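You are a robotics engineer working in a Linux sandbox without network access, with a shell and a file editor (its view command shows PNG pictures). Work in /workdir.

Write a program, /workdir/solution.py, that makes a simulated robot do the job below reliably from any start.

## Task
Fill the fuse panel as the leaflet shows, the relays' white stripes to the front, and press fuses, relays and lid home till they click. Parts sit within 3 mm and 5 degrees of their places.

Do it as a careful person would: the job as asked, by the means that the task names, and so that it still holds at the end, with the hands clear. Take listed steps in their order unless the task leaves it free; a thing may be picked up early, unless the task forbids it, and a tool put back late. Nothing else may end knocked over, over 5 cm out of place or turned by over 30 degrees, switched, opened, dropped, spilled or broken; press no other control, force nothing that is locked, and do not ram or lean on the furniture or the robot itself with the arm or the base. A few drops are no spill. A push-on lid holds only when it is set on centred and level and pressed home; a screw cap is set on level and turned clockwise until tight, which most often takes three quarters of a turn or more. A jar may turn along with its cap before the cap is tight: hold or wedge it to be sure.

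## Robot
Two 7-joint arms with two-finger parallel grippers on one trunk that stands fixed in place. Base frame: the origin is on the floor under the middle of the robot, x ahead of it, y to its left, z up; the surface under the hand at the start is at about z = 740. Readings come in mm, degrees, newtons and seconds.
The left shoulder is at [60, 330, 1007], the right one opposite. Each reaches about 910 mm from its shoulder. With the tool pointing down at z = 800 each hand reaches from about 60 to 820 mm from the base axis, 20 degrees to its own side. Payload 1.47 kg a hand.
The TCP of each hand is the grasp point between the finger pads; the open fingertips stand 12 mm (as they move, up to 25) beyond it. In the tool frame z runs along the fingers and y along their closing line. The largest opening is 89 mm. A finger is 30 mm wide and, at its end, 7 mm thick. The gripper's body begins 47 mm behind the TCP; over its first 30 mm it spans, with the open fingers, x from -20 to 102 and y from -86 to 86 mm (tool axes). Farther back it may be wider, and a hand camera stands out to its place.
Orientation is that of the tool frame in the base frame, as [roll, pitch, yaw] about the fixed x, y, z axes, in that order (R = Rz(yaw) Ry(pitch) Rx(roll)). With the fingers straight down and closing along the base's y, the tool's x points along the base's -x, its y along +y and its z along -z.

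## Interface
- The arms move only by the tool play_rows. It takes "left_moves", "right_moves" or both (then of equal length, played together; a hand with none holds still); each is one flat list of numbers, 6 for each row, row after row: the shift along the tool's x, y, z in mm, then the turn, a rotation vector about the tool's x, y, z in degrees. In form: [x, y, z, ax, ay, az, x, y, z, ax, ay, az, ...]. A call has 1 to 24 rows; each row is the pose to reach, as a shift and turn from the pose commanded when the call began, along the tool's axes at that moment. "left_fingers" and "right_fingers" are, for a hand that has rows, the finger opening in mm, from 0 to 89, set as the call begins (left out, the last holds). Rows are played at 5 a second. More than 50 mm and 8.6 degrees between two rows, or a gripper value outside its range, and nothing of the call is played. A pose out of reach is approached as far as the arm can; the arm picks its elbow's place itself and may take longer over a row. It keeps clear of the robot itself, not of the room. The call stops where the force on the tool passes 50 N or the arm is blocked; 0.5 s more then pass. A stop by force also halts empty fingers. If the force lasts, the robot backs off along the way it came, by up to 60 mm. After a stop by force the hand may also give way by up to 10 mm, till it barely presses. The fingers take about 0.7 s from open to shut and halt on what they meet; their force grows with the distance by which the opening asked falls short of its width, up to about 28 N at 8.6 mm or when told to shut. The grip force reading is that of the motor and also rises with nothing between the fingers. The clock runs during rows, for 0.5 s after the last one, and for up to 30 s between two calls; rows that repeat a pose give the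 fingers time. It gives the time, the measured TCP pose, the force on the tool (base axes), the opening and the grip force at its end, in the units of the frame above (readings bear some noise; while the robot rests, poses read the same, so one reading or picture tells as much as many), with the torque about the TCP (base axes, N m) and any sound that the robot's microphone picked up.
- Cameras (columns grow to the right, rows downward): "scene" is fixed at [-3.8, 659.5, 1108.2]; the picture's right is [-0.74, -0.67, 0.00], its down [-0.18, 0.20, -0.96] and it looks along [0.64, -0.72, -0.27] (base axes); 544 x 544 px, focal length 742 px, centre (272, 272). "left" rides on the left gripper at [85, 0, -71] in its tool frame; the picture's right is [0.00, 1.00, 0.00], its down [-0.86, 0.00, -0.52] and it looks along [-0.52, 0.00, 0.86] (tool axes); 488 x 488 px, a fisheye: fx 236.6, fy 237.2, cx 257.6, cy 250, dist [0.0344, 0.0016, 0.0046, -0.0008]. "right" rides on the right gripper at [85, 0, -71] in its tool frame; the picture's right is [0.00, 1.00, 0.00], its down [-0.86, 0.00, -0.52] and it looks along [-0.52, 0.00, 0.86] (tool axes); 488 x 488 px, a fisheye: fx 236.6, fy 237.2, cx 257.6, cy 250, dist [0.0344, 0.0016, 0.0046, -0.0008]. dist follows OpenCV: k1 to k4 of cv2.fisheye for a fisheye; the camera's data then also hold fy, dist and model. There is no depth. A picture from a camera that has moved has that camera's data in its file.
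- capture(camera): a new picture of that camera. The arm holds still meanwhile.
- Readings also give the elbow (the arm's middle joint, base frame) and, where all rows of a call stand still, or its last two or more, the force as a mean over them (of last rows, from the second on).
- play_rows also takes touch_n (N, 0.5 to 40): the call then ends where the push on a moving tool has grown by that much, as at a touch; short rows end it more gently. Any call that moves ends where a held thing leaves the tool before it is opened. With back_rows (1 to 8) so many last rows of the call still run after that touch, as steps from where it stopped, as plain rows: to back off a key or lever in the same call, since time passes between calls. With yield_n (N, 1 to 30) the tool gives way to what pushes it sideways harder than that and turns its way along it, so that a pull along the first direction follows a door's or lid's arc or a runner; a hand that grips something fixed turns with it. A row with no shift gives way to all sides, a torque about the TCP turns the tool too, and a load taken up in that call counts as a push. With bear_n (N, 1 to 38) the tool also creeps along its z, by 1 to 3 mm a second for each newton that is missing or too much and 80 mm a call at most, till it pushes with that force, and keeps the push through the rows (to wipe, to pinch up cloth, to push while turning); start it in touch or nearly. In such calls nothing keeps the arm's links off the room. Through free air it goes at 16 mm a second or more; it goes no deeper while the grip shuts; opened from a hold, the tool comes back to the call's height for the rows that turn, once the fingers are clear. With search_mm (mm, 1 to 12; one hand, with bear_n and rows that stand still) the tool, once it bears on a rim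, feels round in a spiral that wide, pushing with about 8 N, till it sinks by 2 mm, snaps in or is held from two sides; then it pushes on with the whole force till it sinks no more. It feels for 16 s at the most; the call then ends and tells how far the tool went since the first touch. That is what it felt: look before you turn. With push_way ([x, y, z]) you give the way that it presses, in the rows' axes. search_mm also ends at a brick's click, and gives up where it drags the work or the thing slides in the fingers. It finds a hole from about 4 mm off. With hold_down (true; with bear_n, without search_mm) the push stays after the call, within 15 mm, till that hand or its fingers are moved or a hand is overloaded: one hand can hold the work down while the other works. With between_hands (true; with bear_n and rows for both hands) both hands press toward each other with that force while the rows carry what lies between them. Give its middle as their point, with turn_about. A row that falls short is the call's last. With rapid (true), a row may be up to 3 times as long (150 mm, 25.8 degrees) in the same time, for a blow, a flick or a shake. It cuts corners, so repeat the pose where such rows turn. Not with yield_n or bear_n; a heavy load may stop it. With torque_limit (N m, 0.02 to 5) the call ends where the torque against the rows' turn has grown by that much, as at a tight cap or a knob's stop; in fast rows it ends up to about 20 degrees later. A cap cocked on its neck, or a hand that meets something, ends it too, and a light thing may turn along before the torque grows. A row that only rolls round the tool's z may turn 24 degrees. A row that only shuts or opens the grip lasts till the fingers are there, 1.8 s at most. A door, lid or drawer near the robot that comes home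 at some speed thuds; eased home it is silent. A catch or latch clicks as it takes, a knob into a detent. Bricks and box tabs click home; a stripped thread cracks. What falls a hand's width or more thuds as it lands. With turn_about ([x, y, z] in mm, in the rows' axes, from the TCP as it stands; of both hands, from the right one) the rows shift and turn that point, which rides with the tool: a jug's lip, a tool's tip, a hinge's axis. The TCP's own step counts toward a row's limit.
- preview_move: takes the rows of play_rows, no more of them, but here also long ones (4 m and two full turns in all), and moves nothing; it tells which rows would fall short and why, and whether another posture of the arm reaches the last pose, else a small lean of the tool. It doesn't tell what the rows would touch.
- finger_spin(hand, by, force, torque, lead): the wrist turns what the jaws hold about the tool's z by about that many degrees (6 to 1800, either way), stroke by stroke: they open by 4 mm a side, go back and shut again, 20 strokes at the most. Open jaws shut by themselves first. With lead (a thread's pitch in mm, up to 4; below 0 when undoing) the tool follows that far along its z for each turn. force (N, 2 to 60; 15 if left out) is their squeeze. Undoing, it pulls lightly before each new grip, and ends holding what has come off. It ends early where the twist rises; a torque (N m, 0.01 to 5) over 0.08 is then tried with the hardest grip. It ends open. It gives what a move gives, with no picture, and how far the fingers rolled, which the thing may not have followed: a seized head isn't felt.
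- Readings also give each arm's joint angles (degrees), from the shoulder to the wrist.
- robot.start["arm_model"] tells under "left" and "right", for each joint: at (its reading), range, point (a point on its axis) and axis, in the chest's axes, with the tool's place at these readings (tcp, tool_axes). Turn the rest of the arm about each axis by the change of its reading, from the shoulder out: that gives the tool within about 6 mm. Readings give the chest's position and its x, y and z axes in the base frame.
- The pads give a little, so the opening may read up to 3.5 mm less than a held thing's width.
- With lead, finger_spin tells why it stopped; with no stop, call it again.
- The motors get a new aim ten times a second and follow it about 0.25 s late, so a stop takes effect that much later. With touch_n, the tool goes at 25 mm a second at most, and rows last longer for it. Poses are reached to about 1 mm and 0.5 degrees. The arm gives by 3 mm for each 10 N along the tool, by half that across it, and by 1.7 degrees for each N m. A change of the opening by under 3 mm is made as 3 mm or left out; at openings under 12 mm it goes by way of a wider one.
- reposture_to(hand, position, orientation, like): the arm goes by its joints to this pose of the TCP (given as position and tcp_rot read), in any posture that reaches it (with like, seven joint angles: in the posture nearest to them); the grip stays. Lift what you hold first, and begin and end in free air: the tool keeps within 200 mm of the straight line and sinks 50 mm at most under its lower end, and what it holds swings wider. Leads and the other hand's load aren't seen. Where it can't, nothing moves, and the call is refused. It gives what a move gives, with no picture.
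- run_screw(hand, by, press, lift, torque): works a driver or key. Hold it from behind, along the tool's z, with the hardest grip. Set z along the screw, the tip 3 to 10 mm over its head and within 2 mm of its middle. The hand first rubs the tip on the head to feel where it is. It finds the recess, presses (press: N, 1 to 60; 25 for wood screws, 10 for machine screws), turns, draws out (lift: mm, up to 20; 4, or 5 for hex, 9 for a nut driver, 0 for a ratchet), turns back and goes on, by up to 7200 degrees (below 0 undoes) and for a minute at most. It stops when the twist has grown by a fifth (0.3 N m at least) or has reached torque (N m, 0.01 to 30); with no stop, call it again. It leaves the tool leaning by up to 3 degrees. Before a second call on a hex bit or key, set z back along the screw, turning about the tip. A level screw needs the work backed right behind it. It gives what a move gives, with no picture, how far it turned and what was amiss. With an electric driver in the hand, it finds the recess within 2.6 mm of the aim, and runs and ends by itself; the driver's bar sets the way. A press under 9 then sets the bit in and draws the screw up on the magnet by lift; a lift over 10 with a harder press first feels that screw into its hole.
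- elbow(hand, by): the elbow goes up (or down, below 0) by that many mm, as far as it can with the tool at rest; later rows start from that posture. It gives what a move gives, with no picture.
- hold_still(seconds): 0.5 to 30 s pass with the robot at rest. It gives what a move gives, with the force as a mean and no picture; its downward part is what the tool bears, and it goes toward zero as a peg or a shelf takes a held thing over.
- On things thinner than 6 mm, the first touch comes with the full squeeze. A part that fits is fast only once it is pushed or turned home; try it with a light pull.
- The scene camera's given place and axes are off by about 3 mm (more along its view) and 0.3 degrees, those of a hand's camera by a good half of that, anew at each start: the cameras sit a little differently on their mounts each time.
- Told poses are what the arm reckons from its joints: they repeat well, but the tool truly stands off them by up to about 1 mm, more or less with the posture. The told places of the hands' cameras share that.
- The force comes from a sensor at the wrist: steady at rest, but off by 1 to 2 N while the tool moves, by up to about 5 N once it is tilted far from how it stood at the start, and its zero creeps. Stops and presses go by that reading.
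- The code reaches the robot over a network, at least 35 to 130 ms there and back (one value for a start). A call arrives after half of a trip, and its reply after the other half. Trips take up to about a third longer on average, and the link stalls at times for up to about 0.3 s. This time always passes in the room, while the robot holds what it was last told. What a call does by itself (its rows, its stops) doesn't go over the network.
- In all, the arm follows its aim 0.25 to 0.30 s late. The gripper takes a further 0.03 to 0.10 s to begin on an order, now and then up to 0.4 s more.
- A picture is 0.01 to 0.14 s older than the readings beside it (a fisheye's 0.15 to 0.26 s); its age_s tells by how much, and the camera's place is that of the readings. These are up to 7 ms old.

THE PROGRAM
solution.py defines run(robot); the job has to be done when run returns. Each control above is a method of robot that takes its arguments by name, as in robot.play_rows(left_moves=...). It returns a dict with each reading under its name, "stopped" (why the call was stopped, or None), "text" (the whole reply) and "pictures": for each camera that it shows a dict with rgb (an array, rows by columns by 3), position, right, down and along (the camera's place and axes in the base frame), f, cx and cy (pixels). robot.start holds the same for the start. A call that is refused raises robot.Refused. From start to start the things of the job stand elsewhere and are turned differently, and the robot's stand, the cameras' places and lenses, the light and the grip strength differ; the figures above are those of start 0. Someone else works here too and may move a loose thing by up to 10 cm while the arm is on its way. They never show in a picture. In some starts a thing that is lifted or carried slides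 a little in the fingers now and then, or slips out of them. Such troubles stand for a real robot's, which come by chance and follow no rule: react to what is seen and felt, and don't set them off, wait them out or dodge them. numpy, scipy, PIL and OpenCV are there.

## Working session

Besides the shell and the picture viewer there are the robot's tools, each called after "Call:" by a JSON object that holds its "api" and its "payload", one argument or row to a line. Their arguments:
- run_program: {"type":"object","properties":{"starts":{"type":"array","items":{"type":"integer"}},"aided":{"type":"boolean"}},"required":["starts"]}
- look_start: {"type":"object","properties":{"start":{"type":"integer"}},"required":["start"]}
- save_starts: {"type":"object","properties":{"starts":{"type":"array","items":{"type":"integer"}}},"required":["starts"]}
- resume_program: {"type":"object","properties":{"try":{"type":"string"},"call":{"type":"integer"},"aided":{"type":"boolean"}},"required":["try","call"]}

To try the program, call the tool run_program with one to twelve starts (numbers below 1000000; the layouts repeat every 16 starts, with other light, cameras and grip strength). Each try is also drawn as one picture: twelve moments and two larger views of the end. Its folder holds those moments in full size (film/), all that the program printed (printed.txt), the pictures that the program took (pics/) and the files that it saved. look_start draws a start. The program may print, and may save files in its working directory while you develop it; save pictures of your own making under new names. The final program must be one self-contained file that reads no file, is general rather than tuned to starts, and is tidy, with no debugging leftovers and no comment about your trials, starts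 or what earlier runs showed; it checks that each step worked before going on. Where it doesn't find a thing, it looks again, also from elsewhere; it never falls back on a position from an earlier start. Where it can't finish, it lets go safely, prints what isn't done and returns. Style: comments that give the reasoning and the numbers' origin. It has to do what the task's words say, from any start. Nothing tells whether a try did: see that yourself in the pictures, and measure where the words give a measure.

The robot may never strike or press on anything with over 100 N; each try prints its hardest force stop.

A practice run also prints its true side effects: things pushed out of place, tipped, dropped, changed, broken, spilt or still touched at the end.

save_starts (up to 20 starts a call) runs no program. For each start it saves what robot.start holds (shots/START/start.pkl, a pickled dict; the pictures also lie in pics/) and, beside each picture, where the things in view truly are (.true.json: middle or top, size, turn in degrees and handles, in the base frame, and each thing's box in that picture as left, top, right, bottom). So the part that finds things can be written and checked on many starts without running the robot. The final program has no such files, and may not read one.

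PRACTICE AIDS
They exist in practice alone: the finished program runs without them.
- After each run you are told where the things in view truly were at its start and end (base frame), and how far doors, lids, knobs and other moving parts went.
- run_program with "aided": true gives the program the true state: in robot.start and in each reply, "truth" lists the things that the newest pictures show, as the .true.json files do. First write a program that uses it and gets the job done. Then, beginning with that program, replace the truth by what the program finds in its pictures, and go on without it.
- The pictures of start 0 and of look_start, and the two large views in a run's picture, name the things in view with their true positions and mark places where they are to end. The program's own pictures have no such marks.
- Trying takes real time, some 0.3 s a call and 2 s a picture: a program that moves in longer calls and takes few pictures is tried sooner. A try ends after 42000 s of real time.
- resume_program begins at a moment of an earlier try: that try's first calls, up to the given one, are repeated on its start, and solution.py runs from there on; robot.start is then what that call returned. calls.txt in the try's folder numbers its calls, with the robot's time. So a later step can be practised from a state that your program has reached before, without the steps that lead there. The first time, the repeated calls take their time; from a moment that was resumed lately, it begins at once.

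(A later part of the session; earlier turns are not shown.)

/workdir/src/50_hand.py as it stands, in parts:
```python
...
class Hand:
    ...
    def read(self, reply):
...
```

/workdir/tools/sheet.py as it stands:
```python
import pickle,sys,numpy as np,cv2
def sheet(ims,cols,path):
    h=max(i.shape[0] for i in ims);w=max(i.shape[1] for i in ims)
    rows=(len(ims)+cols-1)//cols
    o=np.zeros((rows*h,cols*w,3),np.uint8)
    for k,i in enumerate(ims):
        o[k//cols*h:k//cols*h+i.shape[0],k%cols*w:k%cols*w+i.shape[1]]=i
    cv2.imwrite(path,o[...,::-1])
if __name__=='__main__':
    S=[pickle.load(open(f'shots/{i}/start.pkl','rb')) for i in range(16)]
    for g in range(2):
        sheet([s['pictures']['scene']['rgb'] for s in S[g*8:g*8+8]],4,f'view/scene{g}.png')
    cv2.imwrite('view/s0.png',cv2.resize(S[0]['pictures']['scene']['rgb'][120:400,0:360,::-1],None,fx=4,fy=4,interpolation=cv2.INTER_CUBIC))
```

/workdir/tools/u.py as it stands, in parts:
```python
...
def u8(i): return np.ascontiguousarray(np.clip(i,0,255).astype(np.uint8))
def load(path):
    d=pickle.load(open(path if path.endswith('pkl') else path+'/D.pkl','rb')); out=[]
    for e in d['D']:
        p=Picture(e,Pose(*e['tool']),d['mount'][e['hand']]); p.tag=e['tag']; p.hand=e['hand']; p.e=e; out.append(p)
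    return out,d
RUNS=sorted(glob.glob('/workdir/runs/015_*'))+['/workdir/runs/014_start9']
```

```bash
cd /workdir; ls -la . src dev tools; cat mk.sh; cat src/10_geometry.py src/20_picture.py
```

```text
.:
total 68
drwxr-xr-x 10 agent agent  4096 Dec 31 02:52 .
drwxr-xr-x 22 root  root   4096 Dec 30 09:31 ..
drwxr-xr-x  2 agent agent  4096 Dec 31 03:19 dev
-rwxr-xr-x  1 agent agent   121 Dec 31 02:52 mk.sh
drwxr-xr-x  2 agent agent  4096 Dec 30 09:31 pics
drwxr-xr-x 37 agent agent  4096 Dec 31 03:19 runs
drwxr-xr-x 18 agent agent  4096 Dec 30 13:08 shots
-rw-r--r--  1 agent agent 19682 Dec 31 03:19 solution.py
drwxr-xr-x  2 agent agent  4096 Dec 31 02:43 src
drwxr-xr-x  3 agent agent  4096 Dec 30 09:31 start0
drwxr-xr-x  2 agent agent  4096 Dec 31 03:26 tools
drwxr-xr-x  2 agent agent  4096 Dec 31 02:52 view

dev:
total 68
drwxr-xr-x  2 agent agent 4096 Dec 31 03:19 .
drwxr-xr-x 10 agent agent 4096 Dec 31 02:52 ..
-rw-r--r--  1 agent agent 3180 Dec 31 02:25 base.py
-rw-r--r--  1 agent agent 1443 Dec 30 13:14 cam.py
-rw-r--r--  1 agent agent  362 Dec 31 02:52 e1.py
-rw-r--r--  1 agent agent  915 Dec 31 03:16 e10.py
-rw-r--r--  1 agent agent 1192 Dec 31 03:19 e11.py
-rw-r--r--  1 agent agent 1105 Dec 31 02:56 e2.py
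-rw-r--r--  1 agent agent  680 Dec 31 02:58 e3.py
-rw-r--r--  1 agent agent 1084 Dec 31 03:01 e4.py
-rw-r--r--  1 agent agent  841 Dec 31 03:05 e5.py
-rw-r--r--  1 agent agent 1106 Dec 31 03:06 e6.py
-rw-r--r--  1 agent agent 1166 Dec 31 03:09 e7.py
-rw-r--r--  1 agent agent 1819 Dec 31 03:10 e8.py
-rw-r--r--  1 agent agent 1846 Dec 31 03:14 e9.py
-rw-r--r--  1 agent agent 1567 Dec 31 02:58 guard.py
-rw-r--r--  1 agent agent 3854 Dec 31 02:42 panel0.py

src:
total 32
drwxr-xr-x  2 agent agent 4096 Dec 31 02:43 .
drwxr-xr-x 10 agent agent 4096 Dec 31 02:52 ..
-rw-r--r--  1 agent agent 1951 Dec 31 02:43 10_geometry.py
-rw-r--r--  1 agent agent 3047 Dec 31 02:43 20_picture.py
-rw-r--r--  1 agent agent 6032 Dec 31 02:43 30_panel.py
-rw-r--r--  1 agent agent 5893 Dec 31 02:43 50_hand.py

tools:
total 36
drwxr-xr-x  2 agent agent 4096 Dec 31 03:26 .
drwxr-xr-x 10 agent agent 4096 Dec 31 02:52 ..
-rw-r--r--  1 agent agent 1130 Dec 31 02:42 PAN.pkl
-rw-r--r--  1 agent agent 2329 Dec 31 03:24 col.py
-rw-r--r--  1 agent agent  439 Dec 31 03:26 col2.py
-rw-r--r--  1 agent agent 1600 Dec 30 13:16 meas_panel.py
-rw-r--r--  1 agent agent  695 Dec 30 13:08 sheet.py
-rw-r--r--  1 agent agent 1178 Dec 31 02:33 t.py
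-rw-r--r--  1 agent agent  795 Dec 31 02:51 u.py
#!/bin/bash
# usage: mk.sh dev/file.py  -> solution.py = src + guard + file
cat src/*.py dev/guard.py "$1" > solution.py
import cv2
import numpy as np
from scipy.optimize import least_squares
from scipy.spatial.transform import Rotation

UP = np.array([0.0, 0.0, 1.0])
TABLE_Z = 740.0


class Trouble(Exception):
    """A step did not work out; the message tells what was seen or felt."""


# ------------------------------------------------------------------ geometry

def turn(vector):
    """Rotation matrix of a rotation vector in degrees."""
    return Rotation.from_rotvec(np.asarray(vector, float), degrees=True).as_matrix()


def turn_vector(matrix):
    return Rotation.from_matrix(matrix).as_rotvec(degrees=True)


def spin(degrees):
    return turn(UP * degrees)


def heading(vector):
    return np.degrees(np.arctan2(vector[1], vector[0]))


def level(degrees):
    """Level unit vector with this heading."""
    return spin(degrees)[:, 0]


def wrap(degrees, period=360.0):
    return (degrees + period / 2) % period - period / 2


def unit(vector):
    return vector / np.maximum(np.linalg.norm(vector, axis=-1, keepdims=True), 1e-9)


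class Pose:
    """A frame: place p and axes R (as columns). A * B is B, given in A, in A's parent."""

    def __init__(self, p, R=np.eye(3)):
        self.p, self.R = np.array(p, float), np.array(R, float)

    def __mul__(self, other):
        return Pose(self.at(other.p), self.R @ other.R)

    def at(self, points):
        return np.asarray(points, float) @ self.R.T + self.p

    def inverse(self):
        return Pose(-self.R.T @ self.p, self.R.T)

    def moved(self, shift, rotation=(0, 0, 0)):
        """Shifted, and turned about its own origin, both along the parent's axes."""
        return Pose(self.p + shift, turn(rotation) @ self.R)

    @property
    def yaw(self):
        return heading(self.R[:, 0])


def tool_axes(towards, lean):
    """Fingers down, leaning to point towards a heading; the camera is on that side."""
    return spin(towards) @ turn([0, -lean, 0]) @ np.diag([1.0, -1.0, -1.0])


# ------------------------------------------------------------------ pictures

class Picture:
    """A hand camera's picture. Its pose has the axes right, down and along."""

    def __init__(self, data, tool, mount):
        self.rgb = data["rgb"].astype(np.float32)
        self.focal = np.array([data["f"], data["fy"]])
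        self.centre = np.array([data["cx"], data["cy"]])
        self.dist = data["dist"]
        self.tool = tool
        axes = np.column_stack([data["right"], data["down"], data["along"]])
        self.told = Pose(data["position"], Rotation.from_matrix(axes).as_matrix())
        self.remount(mount)

    def remount(self, mount):
        """Correct the told pose by the mount's error (shift and turn in tool axes)."""
        self.pose = self.told.moved(self.tool.R @ mount[:3], self.tool.R @ mount[3:])

    def _stretch(self, angle):
        k, square = self.dist, angle * angle
        return 1 + square * (k[0] + square * (k[1] + square * (k[2] + square * k[3])))

    def project(self, points):
        local = (np.asarray(points, float) - self.pose.p) @ self.pose.R
        radius = np.maximum(np.hypot(local[..., 0], local[..., 1]), 1e-9)
        angle = np.minimum(np.arctan2(radius, local[..., 2]), 1.5)
        scale = angle * self._stretch(angle) / radius
        return self.centre + self.focal * local[..., :2] * scale[..., None]

    def rays(self, pixels):
        flat = (np.asarray(pixels, float) - self.centre) / self.focal
        angle = bent = np.maximum(np.linalg.norm(flat, axis=-1, keepdims=True), 1e-9)
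        for _ in range(6):
            angle = bent / self._stretch(angle)
        local = np.concatenate([flat * np.sin(angle) / bent, np.cos(angle)], -1)
        return local @ self.pose.R.T

    def at_height(self, pixels, z):
        rays = self.rays(pixels)
        return self.pose.p + rays * (z - self.pose.p[2]) / np.minimum(rays[..., 2:], -1e-3)

    def sample(self, pixels, image=None):
        """Values of the picture (or of an image like it) at fractional pixels."""
        image = self.rgb if image is None else image
        flat = pixels.reshape(-1, 2).astype(np.float32)
        count = len(flat)
        grid = np.vstack([flat, np.zeros((256 - count % 256, 2), np.float32)]).reshape(-1, 256, 2)
        values = cv2.remap(image, grid, None, cv2.INTER_CUBIC)
        values = values.reshape((-1,) + image.shape[2:])[:count]
        return values.reshape(pixels.shape[:-1] + image.shape[2:])

    def plan(self, frame, width, depth, pitch, image=None):
        """The xy plane of a frame as seen from above: x to the right, y up."""
        return self.sample(self.project(frame.at(grid(width, depth, pitch))), image)


def grid(width, depth, pitch):
    """Points of a centred plan, row by row from its back to its front."""
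    columns, rows = int(width / pitch), int(depth / pitch)
    x, y = np.meshgrid((np.arange(columns) - (columns - 1) / 2) * pitch,
                       ((rows - 1) / 2 - np.arange(rows)) * pitch)
    return np.dstack([x, y, np.zeros_like(x)])
```

```bash
cd /workdir; cat src/30_panel.py src/50_hand.py dev/guard.py tools/u.py
```

```text
# ------------------------------------------------------------------ the panel
# Panel and parts have x to the right, y to the back and z up. The panel's origin is
# the middle of its top. All sizes were measured in rectified close-up pictures.

PANEL_Z = 776.0

# The leaflet's steps 2 to 5, in its order: kind, colour, and the socket's x and y.
LEAFLET = (
    [("relay", colour, x, 30.5) for colour, x in (("grey", -66), ("black", 0), ("green", 66))]
    + [("maxi", "green", 75, -11.5), ("maxi", "blue", 75, -38.5)]
    + [("blade", colour, x, y)
       for y, colours in ((-11.5, ("red", "orange", "yellow", "blue")),
                          (-38.5, ("blue", "white", "red", "yellow")))
       for x, colour in zip((-83, -49, -15, 19), colours)])

# The frame printed round a socket: half width, half depth, and the line's thickness.
# It is white round a relay and has the fuse's colour round a fuse.
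FRAMES = {"blade": (11.45, 3.9, 2.2), "maxi": (16.65, 5.9, 2.4), "relay": (16.3, 16.2, 1.3)}
INKS = {"red": (200, 50, 45), "orange": (230, 140, 50), "yellow": (235, 205, 50),
        "blue": (55, 100, 190), "green": (50, 160, 70), "white": (235, 235, 235)}
# Mixes of R, G and B in which a frame stands out but the white text beside it doesn't.
INK_MIXES = {"red": (1, -.7, -.3), "orange": (.8, 0, -1), "yellow": (.3, .5, -1),
             "blue": (-.8, 0, 1), "green": (-.8, 1, -.2), "white": (.3, .4, .3)}


def search_panel(picture):
    """Match a drawing of the panel's top against the table; gives a score and a pose."""
    def features(rgb):
        red, green, blue = np.moveaxis(rgb, -1, 0)
        mixed = np.dstack([red - green, .35 * (red + green) - .7 * blue, .1 * (red + green + blue)])
        return cv2.GaussianBlur(mixed, (0, 0), 1)

    x, y, _ = np.moveaxis(grid(208, 108, .5), -1, 0)
    drawing = np.full(x.shape + (3,), 50, np.float32)
    for kind, colour, sx, sy in LEAFLET:
        width, depth, line = FRAMES[kind]
        on_frame = abs(np.maximum(abs(x - sx) - width, abs(y - sy) - depth)) < line / 2
        drawing[on_frame] = INKS["white" if kind == "relay" else colour]
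        if kind != "relay":                      # the caption, as a grey bar
            drawing[(abs(x - sx) < 13) & (abs(y - sy + depth + 5) < 2.2)] = 140
    drawing = features(cv2.resize(drawing, None, fx=.25, fy=.25, interpolation=cv2.INTER_AREA))

    found = []
    for yaw in range(-130, -49, 4):              # its front faces the robot, more or less
        area = Pose([650, -60, PANEL_Z], spin(yaw))
        match = cv2.matchTemplate(features(picture.plan(area, 900, 560, 2)), drawing,
                                  cv2.TM_CCOEFF_NORMED)
        _, score, _, spot = cv2.minMaxLoc(match)
        shift = (np.array(spot) - (np.array(match.shape[::-1]) - 1) / 2) * [2, -2]
        found.append((score, area * Pose([*shift, 0])))
    return max(found, key=lambda entry: entry[0])


def frame_pieces():
    """Short pieces of the printed frames: middles, normals, colour mixes, thicknesses."""
    pieces = []
    for kind, colour, x, y in LEAFLET:
        width, depth, line = FRAMES[kind]
        mix = INK_MIXES["white" if kind == "relay" else colour]
        for side in range(4):
            normal, along = level(90 * side), level(90 * side + 90)
            out, half = (depth, width) if side % 2 else (width, depth)
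            count = max(1, int(half // 4))
            for offset in 6 * (np.arange(count) - (count - 1) / 2):
                pieces.append(([x, y, 0] + out * normal + offset * along, normal, mix, line))
    return [np.array(column) for column in zip(*pieces)]


def fit_panel(picture, pose):
    """The panel's pose as this picture has it, from a guess good to 4 mm; or None.

    The middle of a printed line is not shifted by blur, so the fit is good to about
    a tenth of a pixel. Hidden pieces show no line and drop out.
    """
    middles, normals, mixes, lines = frame_pieces()
    along, index = np.cross(UP, normals), np.arange(len(middles))
    taps = np.linspace(-2.4, 2.4, 25) / (lines[:, None] / 2)
    ridge = (1 - taps ** 2) * np.exp(-taps ** 2 / 2)
    ridge = unit(ridge - ridge.mean(1, keepdims=True))
    for reach in (5, 2, 1.2):
        across = np.arange(-reach - 2.4, reach + 2.41, .2)
        points = (middles[:, None, None] + across[:, None, None] * normals[:, None, None]
                  + np.linspace(-2, 2, 5)[:, None] * along[:, None, None])
        profiles = np.einsum("ntsc,nc->nt", picture.sample(picture.project(pose.at(points))), mixes)
        windows = np.lib.stride_tricks.sliding_window_view(profiles / 5, 25, 1)
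        response = np.einsum("ntk,nk->nt", windows, ridge)
        best, fraction, peaked = peaks(response)
        strength = response[index, best]
        good = peaked & (strength > 25) & (strength > .7 * 5 * windows[index, best].std(1))
        if good.sum() < 25:
            return None
        seen = (middles + (across[12 + best] + .2 * fraction)[:, None] * normals)[good]
        pixels = picture.project(pose.at(seen))
        way = unit(picture.project(pose.at(seen + along[good])) - pixels)[:, ::-1] * [-1, 1]

        def misfit(change):
            tried = pose.moved(change[:3], change[3:])
            off = ((picture.project(tried.at(middles[good])) - pixels) * way).sum(1)
            return np.append(off, 10 * tried.R[:2, 2])      # the panel lies about level

        fit = least_squares(misfit, np.zeros(6), loss="cauchy", f_scale=.15 * reach)
        pose = pose.moved(fit.x[:3], fit.x[3:])
    return pose if (abs(fit.fun) < .3).sum() >= 22 else None


def peaks(curves):
    """For each row: its highest index, the fraction beyond it, and whether it is a peak."""
    index = np.arange(len(curves))
    best = np.clip(curves.argmax(1), 1, curves.shape[1] - 2)
    before, top, after = (curves[index, best + step] for step in (-1, 0, 1))
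    fraction = np.clip((before - after) / np.minimum(2 * (before + after) - 4 * top, -1e-6), -1, 1)
    return best, fraction, (top >= before) & (top >= after)


# ------------------------------------------------------------------ the hands

CAMERA = np.array([85.0, 0.0, -71.0])      # in the tool frame
# From arm_model: the last wrist joint is 247 mm behind the TCP, the one before it 76 mm
# beside that, and the stretched arm spans 649 mm. The rest is kept for the elbow.
WRIST_BACK, WRIST_ASIDE, ARM_SPAN = 247.0, 76.0, 632.0


class Hand:
    def __init__(self, robot, name):
        self.robot, self.name = robot, name
        self.side = 1 if name == "left" else -1
        self.shoulder = np.array([60.0, 330.0 * self.side, 1007.0])
        self.mount = np.zeros(6)
        self.read(robot.start)

    def read(self, reply):
        def value(key):
            return np.array(reply[f"{self.name}_{key}"], float)
        axes = Rotation.from_euler("xyz", value("tcp_rot"), degrees=True).as_matrix()
        self.pose = Pose(value("position"), axes)
        self.force, self.joints = value("wrist_force"), value("joint angles")
        self.width = float(value("width"))
        self.stopped, self.text = reply["stopped"], reply["text"]

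    def split(self, pose):
        """An orientation as a tilt (rotation vector) and the camera's heading before it.

        Also gives the heading from the shoulder to the wrist: with the camera on that
        side, joint 7 is in the middle of its range.
        """
        fingers = pose.R[:, 2]
        tilt = unit(np.cross(-UP, fingers)) * np.degrees(np.arccos(np.clip(-fingers[2], -1, 1)))
        outward = heading(pose.p - WRIST_BACK * fingers - self.shoulder)
        return tilt, outward + wrap(heading(turn(-tilt) @ pose.R[:, 0]) - outward), outward

    def reaches(self, pose):
        fingers = pose.R[:, 2]
        wrist = pose.p - WRIST_BACK * fingers - self.shoulder
        lengthwise = wrist @ fingers
        span = np.hypot(lengthwise, np.linalg.norm(wrist - lengthwise * fingers) - WRIST_ASIDE)
        _, camera, outward = self.split(pose)
        return 230 < span < ARM_SPAN and abs(camera - outward) < 135

    def path(self, goal, step):
        """Poses on a straight line to the goal, turning the way joint 7 allows."""
        tilt, camera, outward = self.split(self.pose)
        wound = outward + self.side * self.joints[6]
        camera = wound + wrap(camera - wound)
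        new_tilt, new_camera, _ = self.split(goal)
        angle = np.hypot(np.linalg.norm(new_tilt - tilt), new_camera - camera)
        count = int(max(np.linalg.norm(goal.p - self.pose.p) / step, angle / 7.5)) + 1
        return [Pose(self.pose.p + share * (goal.p - self.pose.p),
                     turn(tilt + share * (new_tilt - tilt))
                     @ tool_axes(camera + share * (new_camera - camera), 0))
                for share in np.arange(1, count + 1) / count]

    def play(self, poses, fingers=None, **options):
        """One call. Rows count from the commanded pose, which in free air is the read one."""
        steps = [self.pose.inverse() * pose for pose in poses]
        options[self.name + "_moves"] = [float(number) for step in steps
                                         for number in (*step.p, *turn_vector(step.R))]
        if fingers is not None:
            options[self.name + "_fingers"] = float(fingers)
        self.read(self.robot.play_rows(**options))

    def move(self, goal, fingers=None, step=40.0):
        """Go to a pose through free air and come to rest there."""
        for _ in range(4):
            poses = self.path(goal, step)
            self.play((poses + poses[-1:])[:24], fingers)
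            if self.stopped:
                raise Trouble(f"the {self.name} hand was stopped: {self.stopped}")
            off = self.pose.inverse() * goal
            if np.linalg.norm(off.p) < 2 and np.linalg.norm(turn_vector(off.R)) < 1:
                return
        raise Trouble(f"the {self.name} hand does not get to {goal.p.round()}")

    def grip(self, opening):
        self.play([self.pose] * 4, opening)

    def picture(self):
        data = self.robot.capture(camera=self.name)["pictures"][self.name]
        return Picture(data, self.pose, self.mount)

    def view(self, target, offset, towards=None):
        """A pose with the camera at an offset (beyond, left, up) from a target, or None.

        The tool leans so that the target shows just clear of the fingertips, and more
        where the arm needs that to get there.
        """
        towards = heading(target - self.shoulder) if towards is None else towards
        camera = target + spin(towards) @ offset
        least = max(0, int(22 - np.degrees(np.arctan2(offset[0], offset[2]))))
        for lean in range(least, least + 40, 2):
            axes = tool_axes(towards, lean)
            pose = Pose(camera - axes @ CAMERA, axes)
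            if self.reaches(pose):
                return pose
        return None

    def calibrate(self, pictures, panel):
        """Find the camera mount's error: the panel has to lie alike in all the pictures."""
        seen = [(picture, fit_panel(picture, panel)) for picture in pictures]
        seen = [(picture, picture.pose.inverse() * pose) for picture, pose in seen if pose]
        if len(seen) < 3:
            raise Trouble(f"the {self.name} camera does not make out the panel")

        def misfit(x):
            # Weights: a told pose is good to 0.5 mm and 0.15 degrees, a mount to 3 mm and 0.25.
            errors = [x[:3] / 3, x[3:6] / .25]
            for picture, local in seen:
                picture.remount(x[:6])
                pose = picture.pose * local
                errors += [(pose.p - [x[6], x[7], PANEL_Z]) / .5,
                           turn_vector(pose.R @ spin(-x[8])) / .15]
            return np.concatenate(errors)

        x = least_squares(misfit, [0] * 6 + [*panel.p[:2], panel.yaw], loss="soft_l1").x
        self.mount = x[:6]
        self.panel = Pose([x[6], x[7], PANEL_Z], spin(x[8]))


# ---- development harness
import pickle, time
np.set_printoptions(precision=2,suppress=True,linewidth=200)
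class Guard:
    def __init__(s,robot,calls=2500,seconds=2400):
        s._r=robot; s.start=robot.start; s.Refused=robot.Refused; s.n=0; s.calls=calls; s.end=time.time()+seconds; s.truth=robot.start.get('truth'); s.last=robot.start
    def __getattr__(s,k):
        f=getattr(s._r,k)
        def g(**kw):
            s.n+=1
            if s.n>s.calls or time.time()>s.end: raise SystemExit('budget spent')
            o=f(**kw)
            if 'truth' in o: s.truth=o['truth']
            if 'time_s' in o: s.last=o
            return o
        return g
def dump(pic,tag,**kw):
    return dict(tag=tag,rgb=pic.rgb.astype(np.uint8),f=pic.focal[0],fy=pic.focal[1],cx=pic.centre[0],cy=pic.centre[1],dist=pic.dist,position=pic.told.p,right=pic.told.R[:,0],down=pic.told.R[:,1],along=pic.told.R[:,2],tool=(pic.tool.p,pic.tool.R),**kw)
def fm(v,d=1): return ' '.join(('%%.%df'%d)%x for x in np.ravel(v))
def extra(h): return '; '.join(l for l in h.text.split('\n') if not l.startswith(('left_','right_','chest','time_s','left joints','right joints')))[:200]
class Rec:
    def __init__(s,robot,*hands): s.D=[]; s.r=robot; s.h=hands
    def shot(s,h,tag):
        p=h.picture(); s.D.append(dump(p,tag,hand=h.name,width=h.width,q=h.joints,truth=s.r.truth))
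        pickle.dump(dict(D=s.D,mount={h.name:h.mount for h in s.h}),open('D.pkl','wb')); return p
    def tr(s,name):
        return [(t['centre'],t['yaw'],t.get('tilt')) for t in s.r.truth if t['name']==name]
import sys,glob,pickle; sys.path.insert(0,'/workdir/tools')
from sheet import sheet
for _f in sorted(glob.glob('/workdir/src/*.py')): exec(compile(open(_f).read(),_f,'exec'))
np.set_printoptions(precision=2,suppress=True,linewidth=200)
def up(i,k): return cv2.resize(i,None,fx=k,fy=k,interpolation=cv2.INTER_CUBIC)
def gam(i,g=0.6): return (255*(np.clip(i,0,255)/255.)**g).astype(np.uint8)
def u8(i): return np.ascontiguousarray(np.clip(i,0,255).astype(np.uint8))
def load(path):
    d=pickle.load(open(path if path.endswith('pkl') else path+'/D.pkl','rb')); out=[]
    for e in d['D']:
        p=Picture(e,Pose(*e['tool']),d['mount'][e['hand']]); p.tag=e['tag']; p.hand=e['hand']; p.e=e; out.append(p)
    return out,d
RUNS=sorted(glob.glob('/workdir/runs/015_*'))+['/workdir/runs/014_start9']
```

```bash
cd /workdir; sed -n '/^def run/,$p' runs/015_start0/solution.py; cat tools/sheet.py tools/col.py; ls runs
```

```text
def run(robot):
    robot=Guard(robot,400,600)
    L,R=Hand(robot,'left'),Hand(robot,'right'); D=[]; T={}
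    def note():
        for t in robot.truth or []: T[t['name'],tuple(t['centre'])]=t
    def shot(h,tag):
        p=h.picture(); note(); D.append(dump(p,tag,hand=h.name,width=h.width,q=h.joints)); return p
    def look(h,target,off,tag,towards=None,fingers=None):
        v=h.view(np.array(target,float),np.array(off,float),towards)
        if v is None: print('no view',tag); return None
        h.move(v,fingers); return shot(h,tag)
    note()
    try:
        for h in (L,R): h.move(Pose([480,h.side*380,980],tool_axes(0,10)),0)
        S=[]
        for h,ys in ((R,(-450,-150)),(L,(250,50))):
            for y in ys: S.append(look(h,[610,y,740],[0,0,330],'survey',0))
            h.move(Pose([450,h.side*380,980],tool_axes(0,10)))
        sc,panel=max((search_panel(p) for p in S),key=lambda e:e[0]); print('panel %.2f'%sc,panel.p,panel.yaw)
        for h in (R,L):
            out=heading(panel.p-h.shoulder); C=[]
            for dy,off in ((-45,[0,0,190]),(0,[-50,0,170]),(0,[20,0,190]),(45,[0,0,190])):
                for back in range(0,200,20):
                    o=np.array(off,float)+spin(-dy)@[-back,0,0]
                    if h.view(panel.p,o,out+dy): break
                C.append(look(h,panel.p,o,'calib',out+dy))
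            h.calibrate([c for c in C if c],panel); print(h.name,h.mount,h.panel.p,round(h.panel.yaw,2))
            for (n,c),t in list(T.items()):
                if h is R and 'relay' in n:
                    for a in (60,180,300): look(h,[c[0],c[1],770],level(a)*95+[0,0,145],n)
                if h is R and 'lid' in n: look(h,[c[0],c[1],788],[0,0,190],n,t['yaw']+90)
                if h is L and n=='green maxi fuse': look(h,c,[-20,0,160],n,t['yaw']+90)
                if h is L and n=='orange blade fuse': look(h,c,[30,0,150],n,t['yaw']+90)
            h.move(Pose(h.pose.p+[0,0,60],h.pose.R)); h.move(Pose([450,h.side*380,980],tool_axes(0,10)))
    finally:
        pickle.dump(dict(D=D,T=list(T.values()),mount={h.name:h.mount for h in (L,R)},panel={h.name:(h.panel.p,h.panel.R) for h in (L,R) if hasattr(h,'panel')}),open('D.pkl','wb'))
import pickle,sys,numpy as np,cv2
def sheet(ims,cols,path):
    h=max(i.shape[0] for i in ims);w=max(i.shape[1] for i in ims)
    rows=(len(ims)+cols-1)//cols
    o=np.zeros((rows*h,cols*w,3),np.uint8)
    for k,i in enumerate(ims):
        o[k//cols*h:k//cols*h+i.shape[0],k%cols*w:k%cols*w+i.shape[1]]=i
    cv2.imwrite(path,o[...,::-1])
if __name__=='__main__':
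    S=[pickle.load(open(f'shots/{i}/start.pkl','rb')) for i in range(16)]
    for g in range(2):
        sheet([s['pictures']['scene']['rgb'] for s in S[g*8:g*8+8]],4,f'view/scene{g}.png')
    cv2.imwrite('view/s0.png',cv2.resize(S[0]['pictures']['scene']['rgb'][120:400,0:360,::-1],None,fx=4,fy=4,interpolation=cv2.INTER_CUBIC))
exec(open('tools/u.py').read())
import collections
def table(p):
    pts=Pose([580,0,740],spin(-90)).at(grid(1200,440,10)).reshape(-1,3); px=p.project(pts)
    ok=(np.hypot(px[:,0]-257,px[:,1]-250)<230)&(px[:,1]<270)
    return np.median(p.sample(px[ok]),0),px[ok]
C=collections.defaultdict(list)
for r in RUNS:
    P,d=load(r); T={}
    for t in d['T']: T.setdefault((t['name'],round(t['centre'][1]/300) if 0 else tuple(t['centre'])),t)
    for p in P:
        t,px=table(p); I=cv2.GaussianBlur(p.rgb,(0,0),.6)
        l=np.log((I+6)/(t+6)); F=np.dstack([l[...,0]-l[...,1],l[...,2]-l[...,1],l[...,1]]).astype(np.float32)
        def add(k,X,n):
            X=np.array(X,float); v=p.pose.p-X; dist=np.linalg.norm(v,axis=1); u=p.project(X)
            ok=(dist<260)&((v@n)/dist>.35)&(np.hypot(u[:,0]-257,u[:,1]-250)<200)&(u[:,1]<255)
            if ok.any(): C[k]+=list(p.sample(u[ok],F))
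        for q in T.values():
            n=q['name']; w,dd,h=q['size']
            if q.get('tilt',0)>5 and 'relay' in n: add(n+' lyingtop',[np.array(q['centre'])+[0,0,14]],UP); continue
            top=Pose(np.array(q['centre'])+[0,0,h/2],spin(q['yaw']))
            if 'relay' in n:
                for a in (0,90,180,270): add(n+' side',top.at([level(a)*14-UP*13]),top.R@level(a))
            elif 'fuse' in n and 'holder' not in n:
                add(n+' top',top.at([[-w/3,0,0],[w/3,0,0]]),UP)
                for a in (90,270): add(n+' side',top.at([level(a)*dd/2-UP*h/3]),top.R@level(a))
            elif 'long' in n:
                add('wood top',top.at([[x,y,0] for x in (-70,-20,30,70) for y in (-34,0,34)]),UP)
                for a in (90,270): add('wood side',top.at([level(a)*dd/2-UP*h/2]),top.R@level(a))
            elif 'lid' in n: add('lid',top.at([[x,y,-19] for x in (-90,-70,70,90) for y in (-40,0,40)]),UP)
        if 'relay' in p.tag:
            X=p.at_height(px,740); c=np.array([q['centre'] for q in T.values() if 'relay' in q['name']])
            ok=(X[:,0]<520)&(X[:,0]>380)&(X[:,1]<-150)&(X[:,1]>-600)&(np.linalg.norm(X[:,None,:2]-c[:,:2],axis=2).min(1)>70)
            C['table']+=list(p.sample(px[ok],F))
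for k in sorted(C):
    v=np.array(C[k]); q=(.5,50,99.5) if k=='table' else (7,50,93)
    print('%-24s %5d'%(k,len(v)),' | '.join(' '.join('%5.2f'%x for x in np.percentile(v[:,i],q)) for i in range(3)))
002_start9
003_start0
004_start0
005_start0
006_start0
007_start0
008_start0
009_start0
010_start0
011_start0
012_start0
013_start0
014_start9
015_start0
015_start1
015_start10
015_start12
015_start13
015_start14
015_start2
015_start4
015_start5
015_start7
016_start1
017_start0
018_start0
019_start0
020_start0
021_start0
022_start0
023_start0
024_start0
025_start0
026_start0
027_start0
```

View /workdir/start0/pics/000_scene.png

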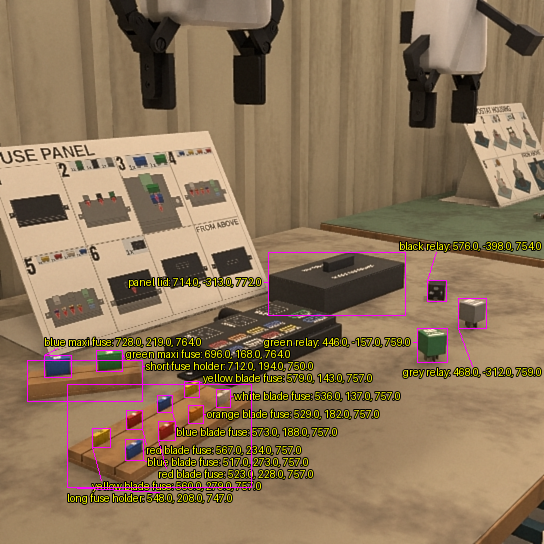

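```bash
cd /workdir; cat > tools/v1.py <<'E'
exec(open('tools/u.py').read())
P,d=load(RUNS[0]); print([(p.tag,p.hand) for p in P])
for t in d['T']: print(t)
sheet([u8(p.rgb) for p in P if p.tag in('survey',)]+[u8(p.rgb) for p in P if 'fuse' in p.tag],3,'view/a.png')
E
python3 tools/v1.py
```

```text
[('survey', 'right'), ('survey', 'right'), ('survey', 'left'), ('survey', 'left'), ('calib', 'right'), ('calib', 'right'), ('calib', 'right'), ('calib', 'right'), ('grey relay', 'right'), ('grey relay', 'right'), ('black relay', 'right'), ('black relay', 'right'), ('black relay', 'right'), ('green relay', 'right'), ('green relay', 'right'), ('panel lid', 'right'), ('calib', 'left'), ('calib', 'left'), ('calib', 'left'), ('calib', 'left'), ('green maxi fuse', 'left'), ('orange blade fuse', 'left')]
{'name': 'grey relay', 'centre': [468.0, -312.0, 759.0], 'size': [28.0, 28.0, 38.0], 'yaw': -98.0, 'tilt': 0, 'foot_top_z': [740.0, 778.0]}
{'name': 'black relay', 'centre': [576.0, -398.0, 754.0], 'size': [28.0, 28.0, 38.0], 'yaw': 116.0, 'tilt': 90, 'foot_top_z': [740.0, 768.0]}
{'name': 'green relay', 'centre': [446.0, -157.0, 759.0], 'size': [28.0, 28.0, 38.0], 'yaw': -120.0, 'tilt': 0, 'foot_top_z': [740.0, 778.0]}
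{'name': 'green maxi fuse', 'centre': [696.0, 168.0, 764.0], 'size': [29.0, 9.0, 34.0], 'yaw': -122.0, 'tilt': 0, 'foot_top_z': [747.0, 782.0]}
{'name': 'blue maxi fuse', 'centre': [728.0, 219.0, 764.0], 'size': [29.0, 9.0, 34.0], 'yaw': -122.0, 'tilt': 0, 'foot_top_z': [747.0, 782.0]}
{'name': 'red blade fuse', 'centre': [567.0, 234.0, 757.0], 'size': [19.0, 5.0, 19.0], 'yaw': -82.0, 'tilt': 0, 'foot_top_z': [747.0, 766.0]}
{'name': 'orange blade fuse', 'centre': [529.0, 182.0, 757.0], 'size': [19.0, 5.0, 19.0], 'yaw': -82.0, 'tilt': 0, 'foot_top_z': [747.0, 766.0]}
{'name': 'yellow blade fuse', 'centre': [579.0, 143.0, 757.0], 'size': [19.0, 5.0, 19.0], 'yaw': -82.0, 'tilt': 0, 'foot_top_z': [747.0, 766.0]}
{'name': 'blue blade fuse', 'centre': [517.0, 273.0, 757.0], 'size': [19.0, 5.0, 19.0], 'yaw': -82.0, 'tilt': 0, 'foot_top_z': [747.0, 766.0]}
{'name': 'blue blade fuse', 'centre': [573.0, 188.0, 757.0], 'size': [19.0, 5.0, 19.0], 'yaw': -82.0, 'tilt': 0, 'foot_top_z': [747.0, 766.0]}
{'name': 'white blade fuse', 'centre': [536.0, 137.0, 757.0], 'size': [19.0, 5.0, 19.0], 'yaw': -82.0, 'tilt': 0, 'foot_top_z': [747.0, 766.0]}
{'name': 'red blade fuse', 'centre': [523.0, 228.0, 757.0], 'size': [19.0, 5.0, 19.0], 'yaw': -82.0, 'tilt': 0, 'foot_top_z': [747.0, 766.0]}
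{'name': 'yellow blade fuse', 'centre': [560.0, 279.0, 757.0], 'size': [19.0, 5.0, 19.0], 'yaw': -82.0, 'tilt': 0, 'foot_top_z': [747.0, 766.0]}
{'name': 'panel lid', 'centre': [714.0, -313.0, 772.0], 'size': [217.0, 119.0, 64.0], 'yaw': -92.0, 'tilt': 0, 'foot_top_z': [740.0, 804.0]}
{'name': 'long fuse holder', 'centre': [548.0, 208.0, 747.0], 'size': [190.0, 84.0, 14.0], 'yaw': -82.0, 'tilt': 0, 'foot_top_z': [740.0, 754.0]}
{'name': 'short fuse holder', 'centre': [712.0, 194.0, 750.0], 'size': [130.0, 40.0, 20.0], 'yaw': -122.0, 'tilt': 0, 'foot_top_z': [740.0, 760.0]}
{'name': 'leaflet', 'centre': [908.0, -37.0, 873.0], 'size': [420.0, 193.0, 265.0], 'yaw': -92.0, 'tilt': 0, 'foot_top_z': [740.0, 1005.0]}
```

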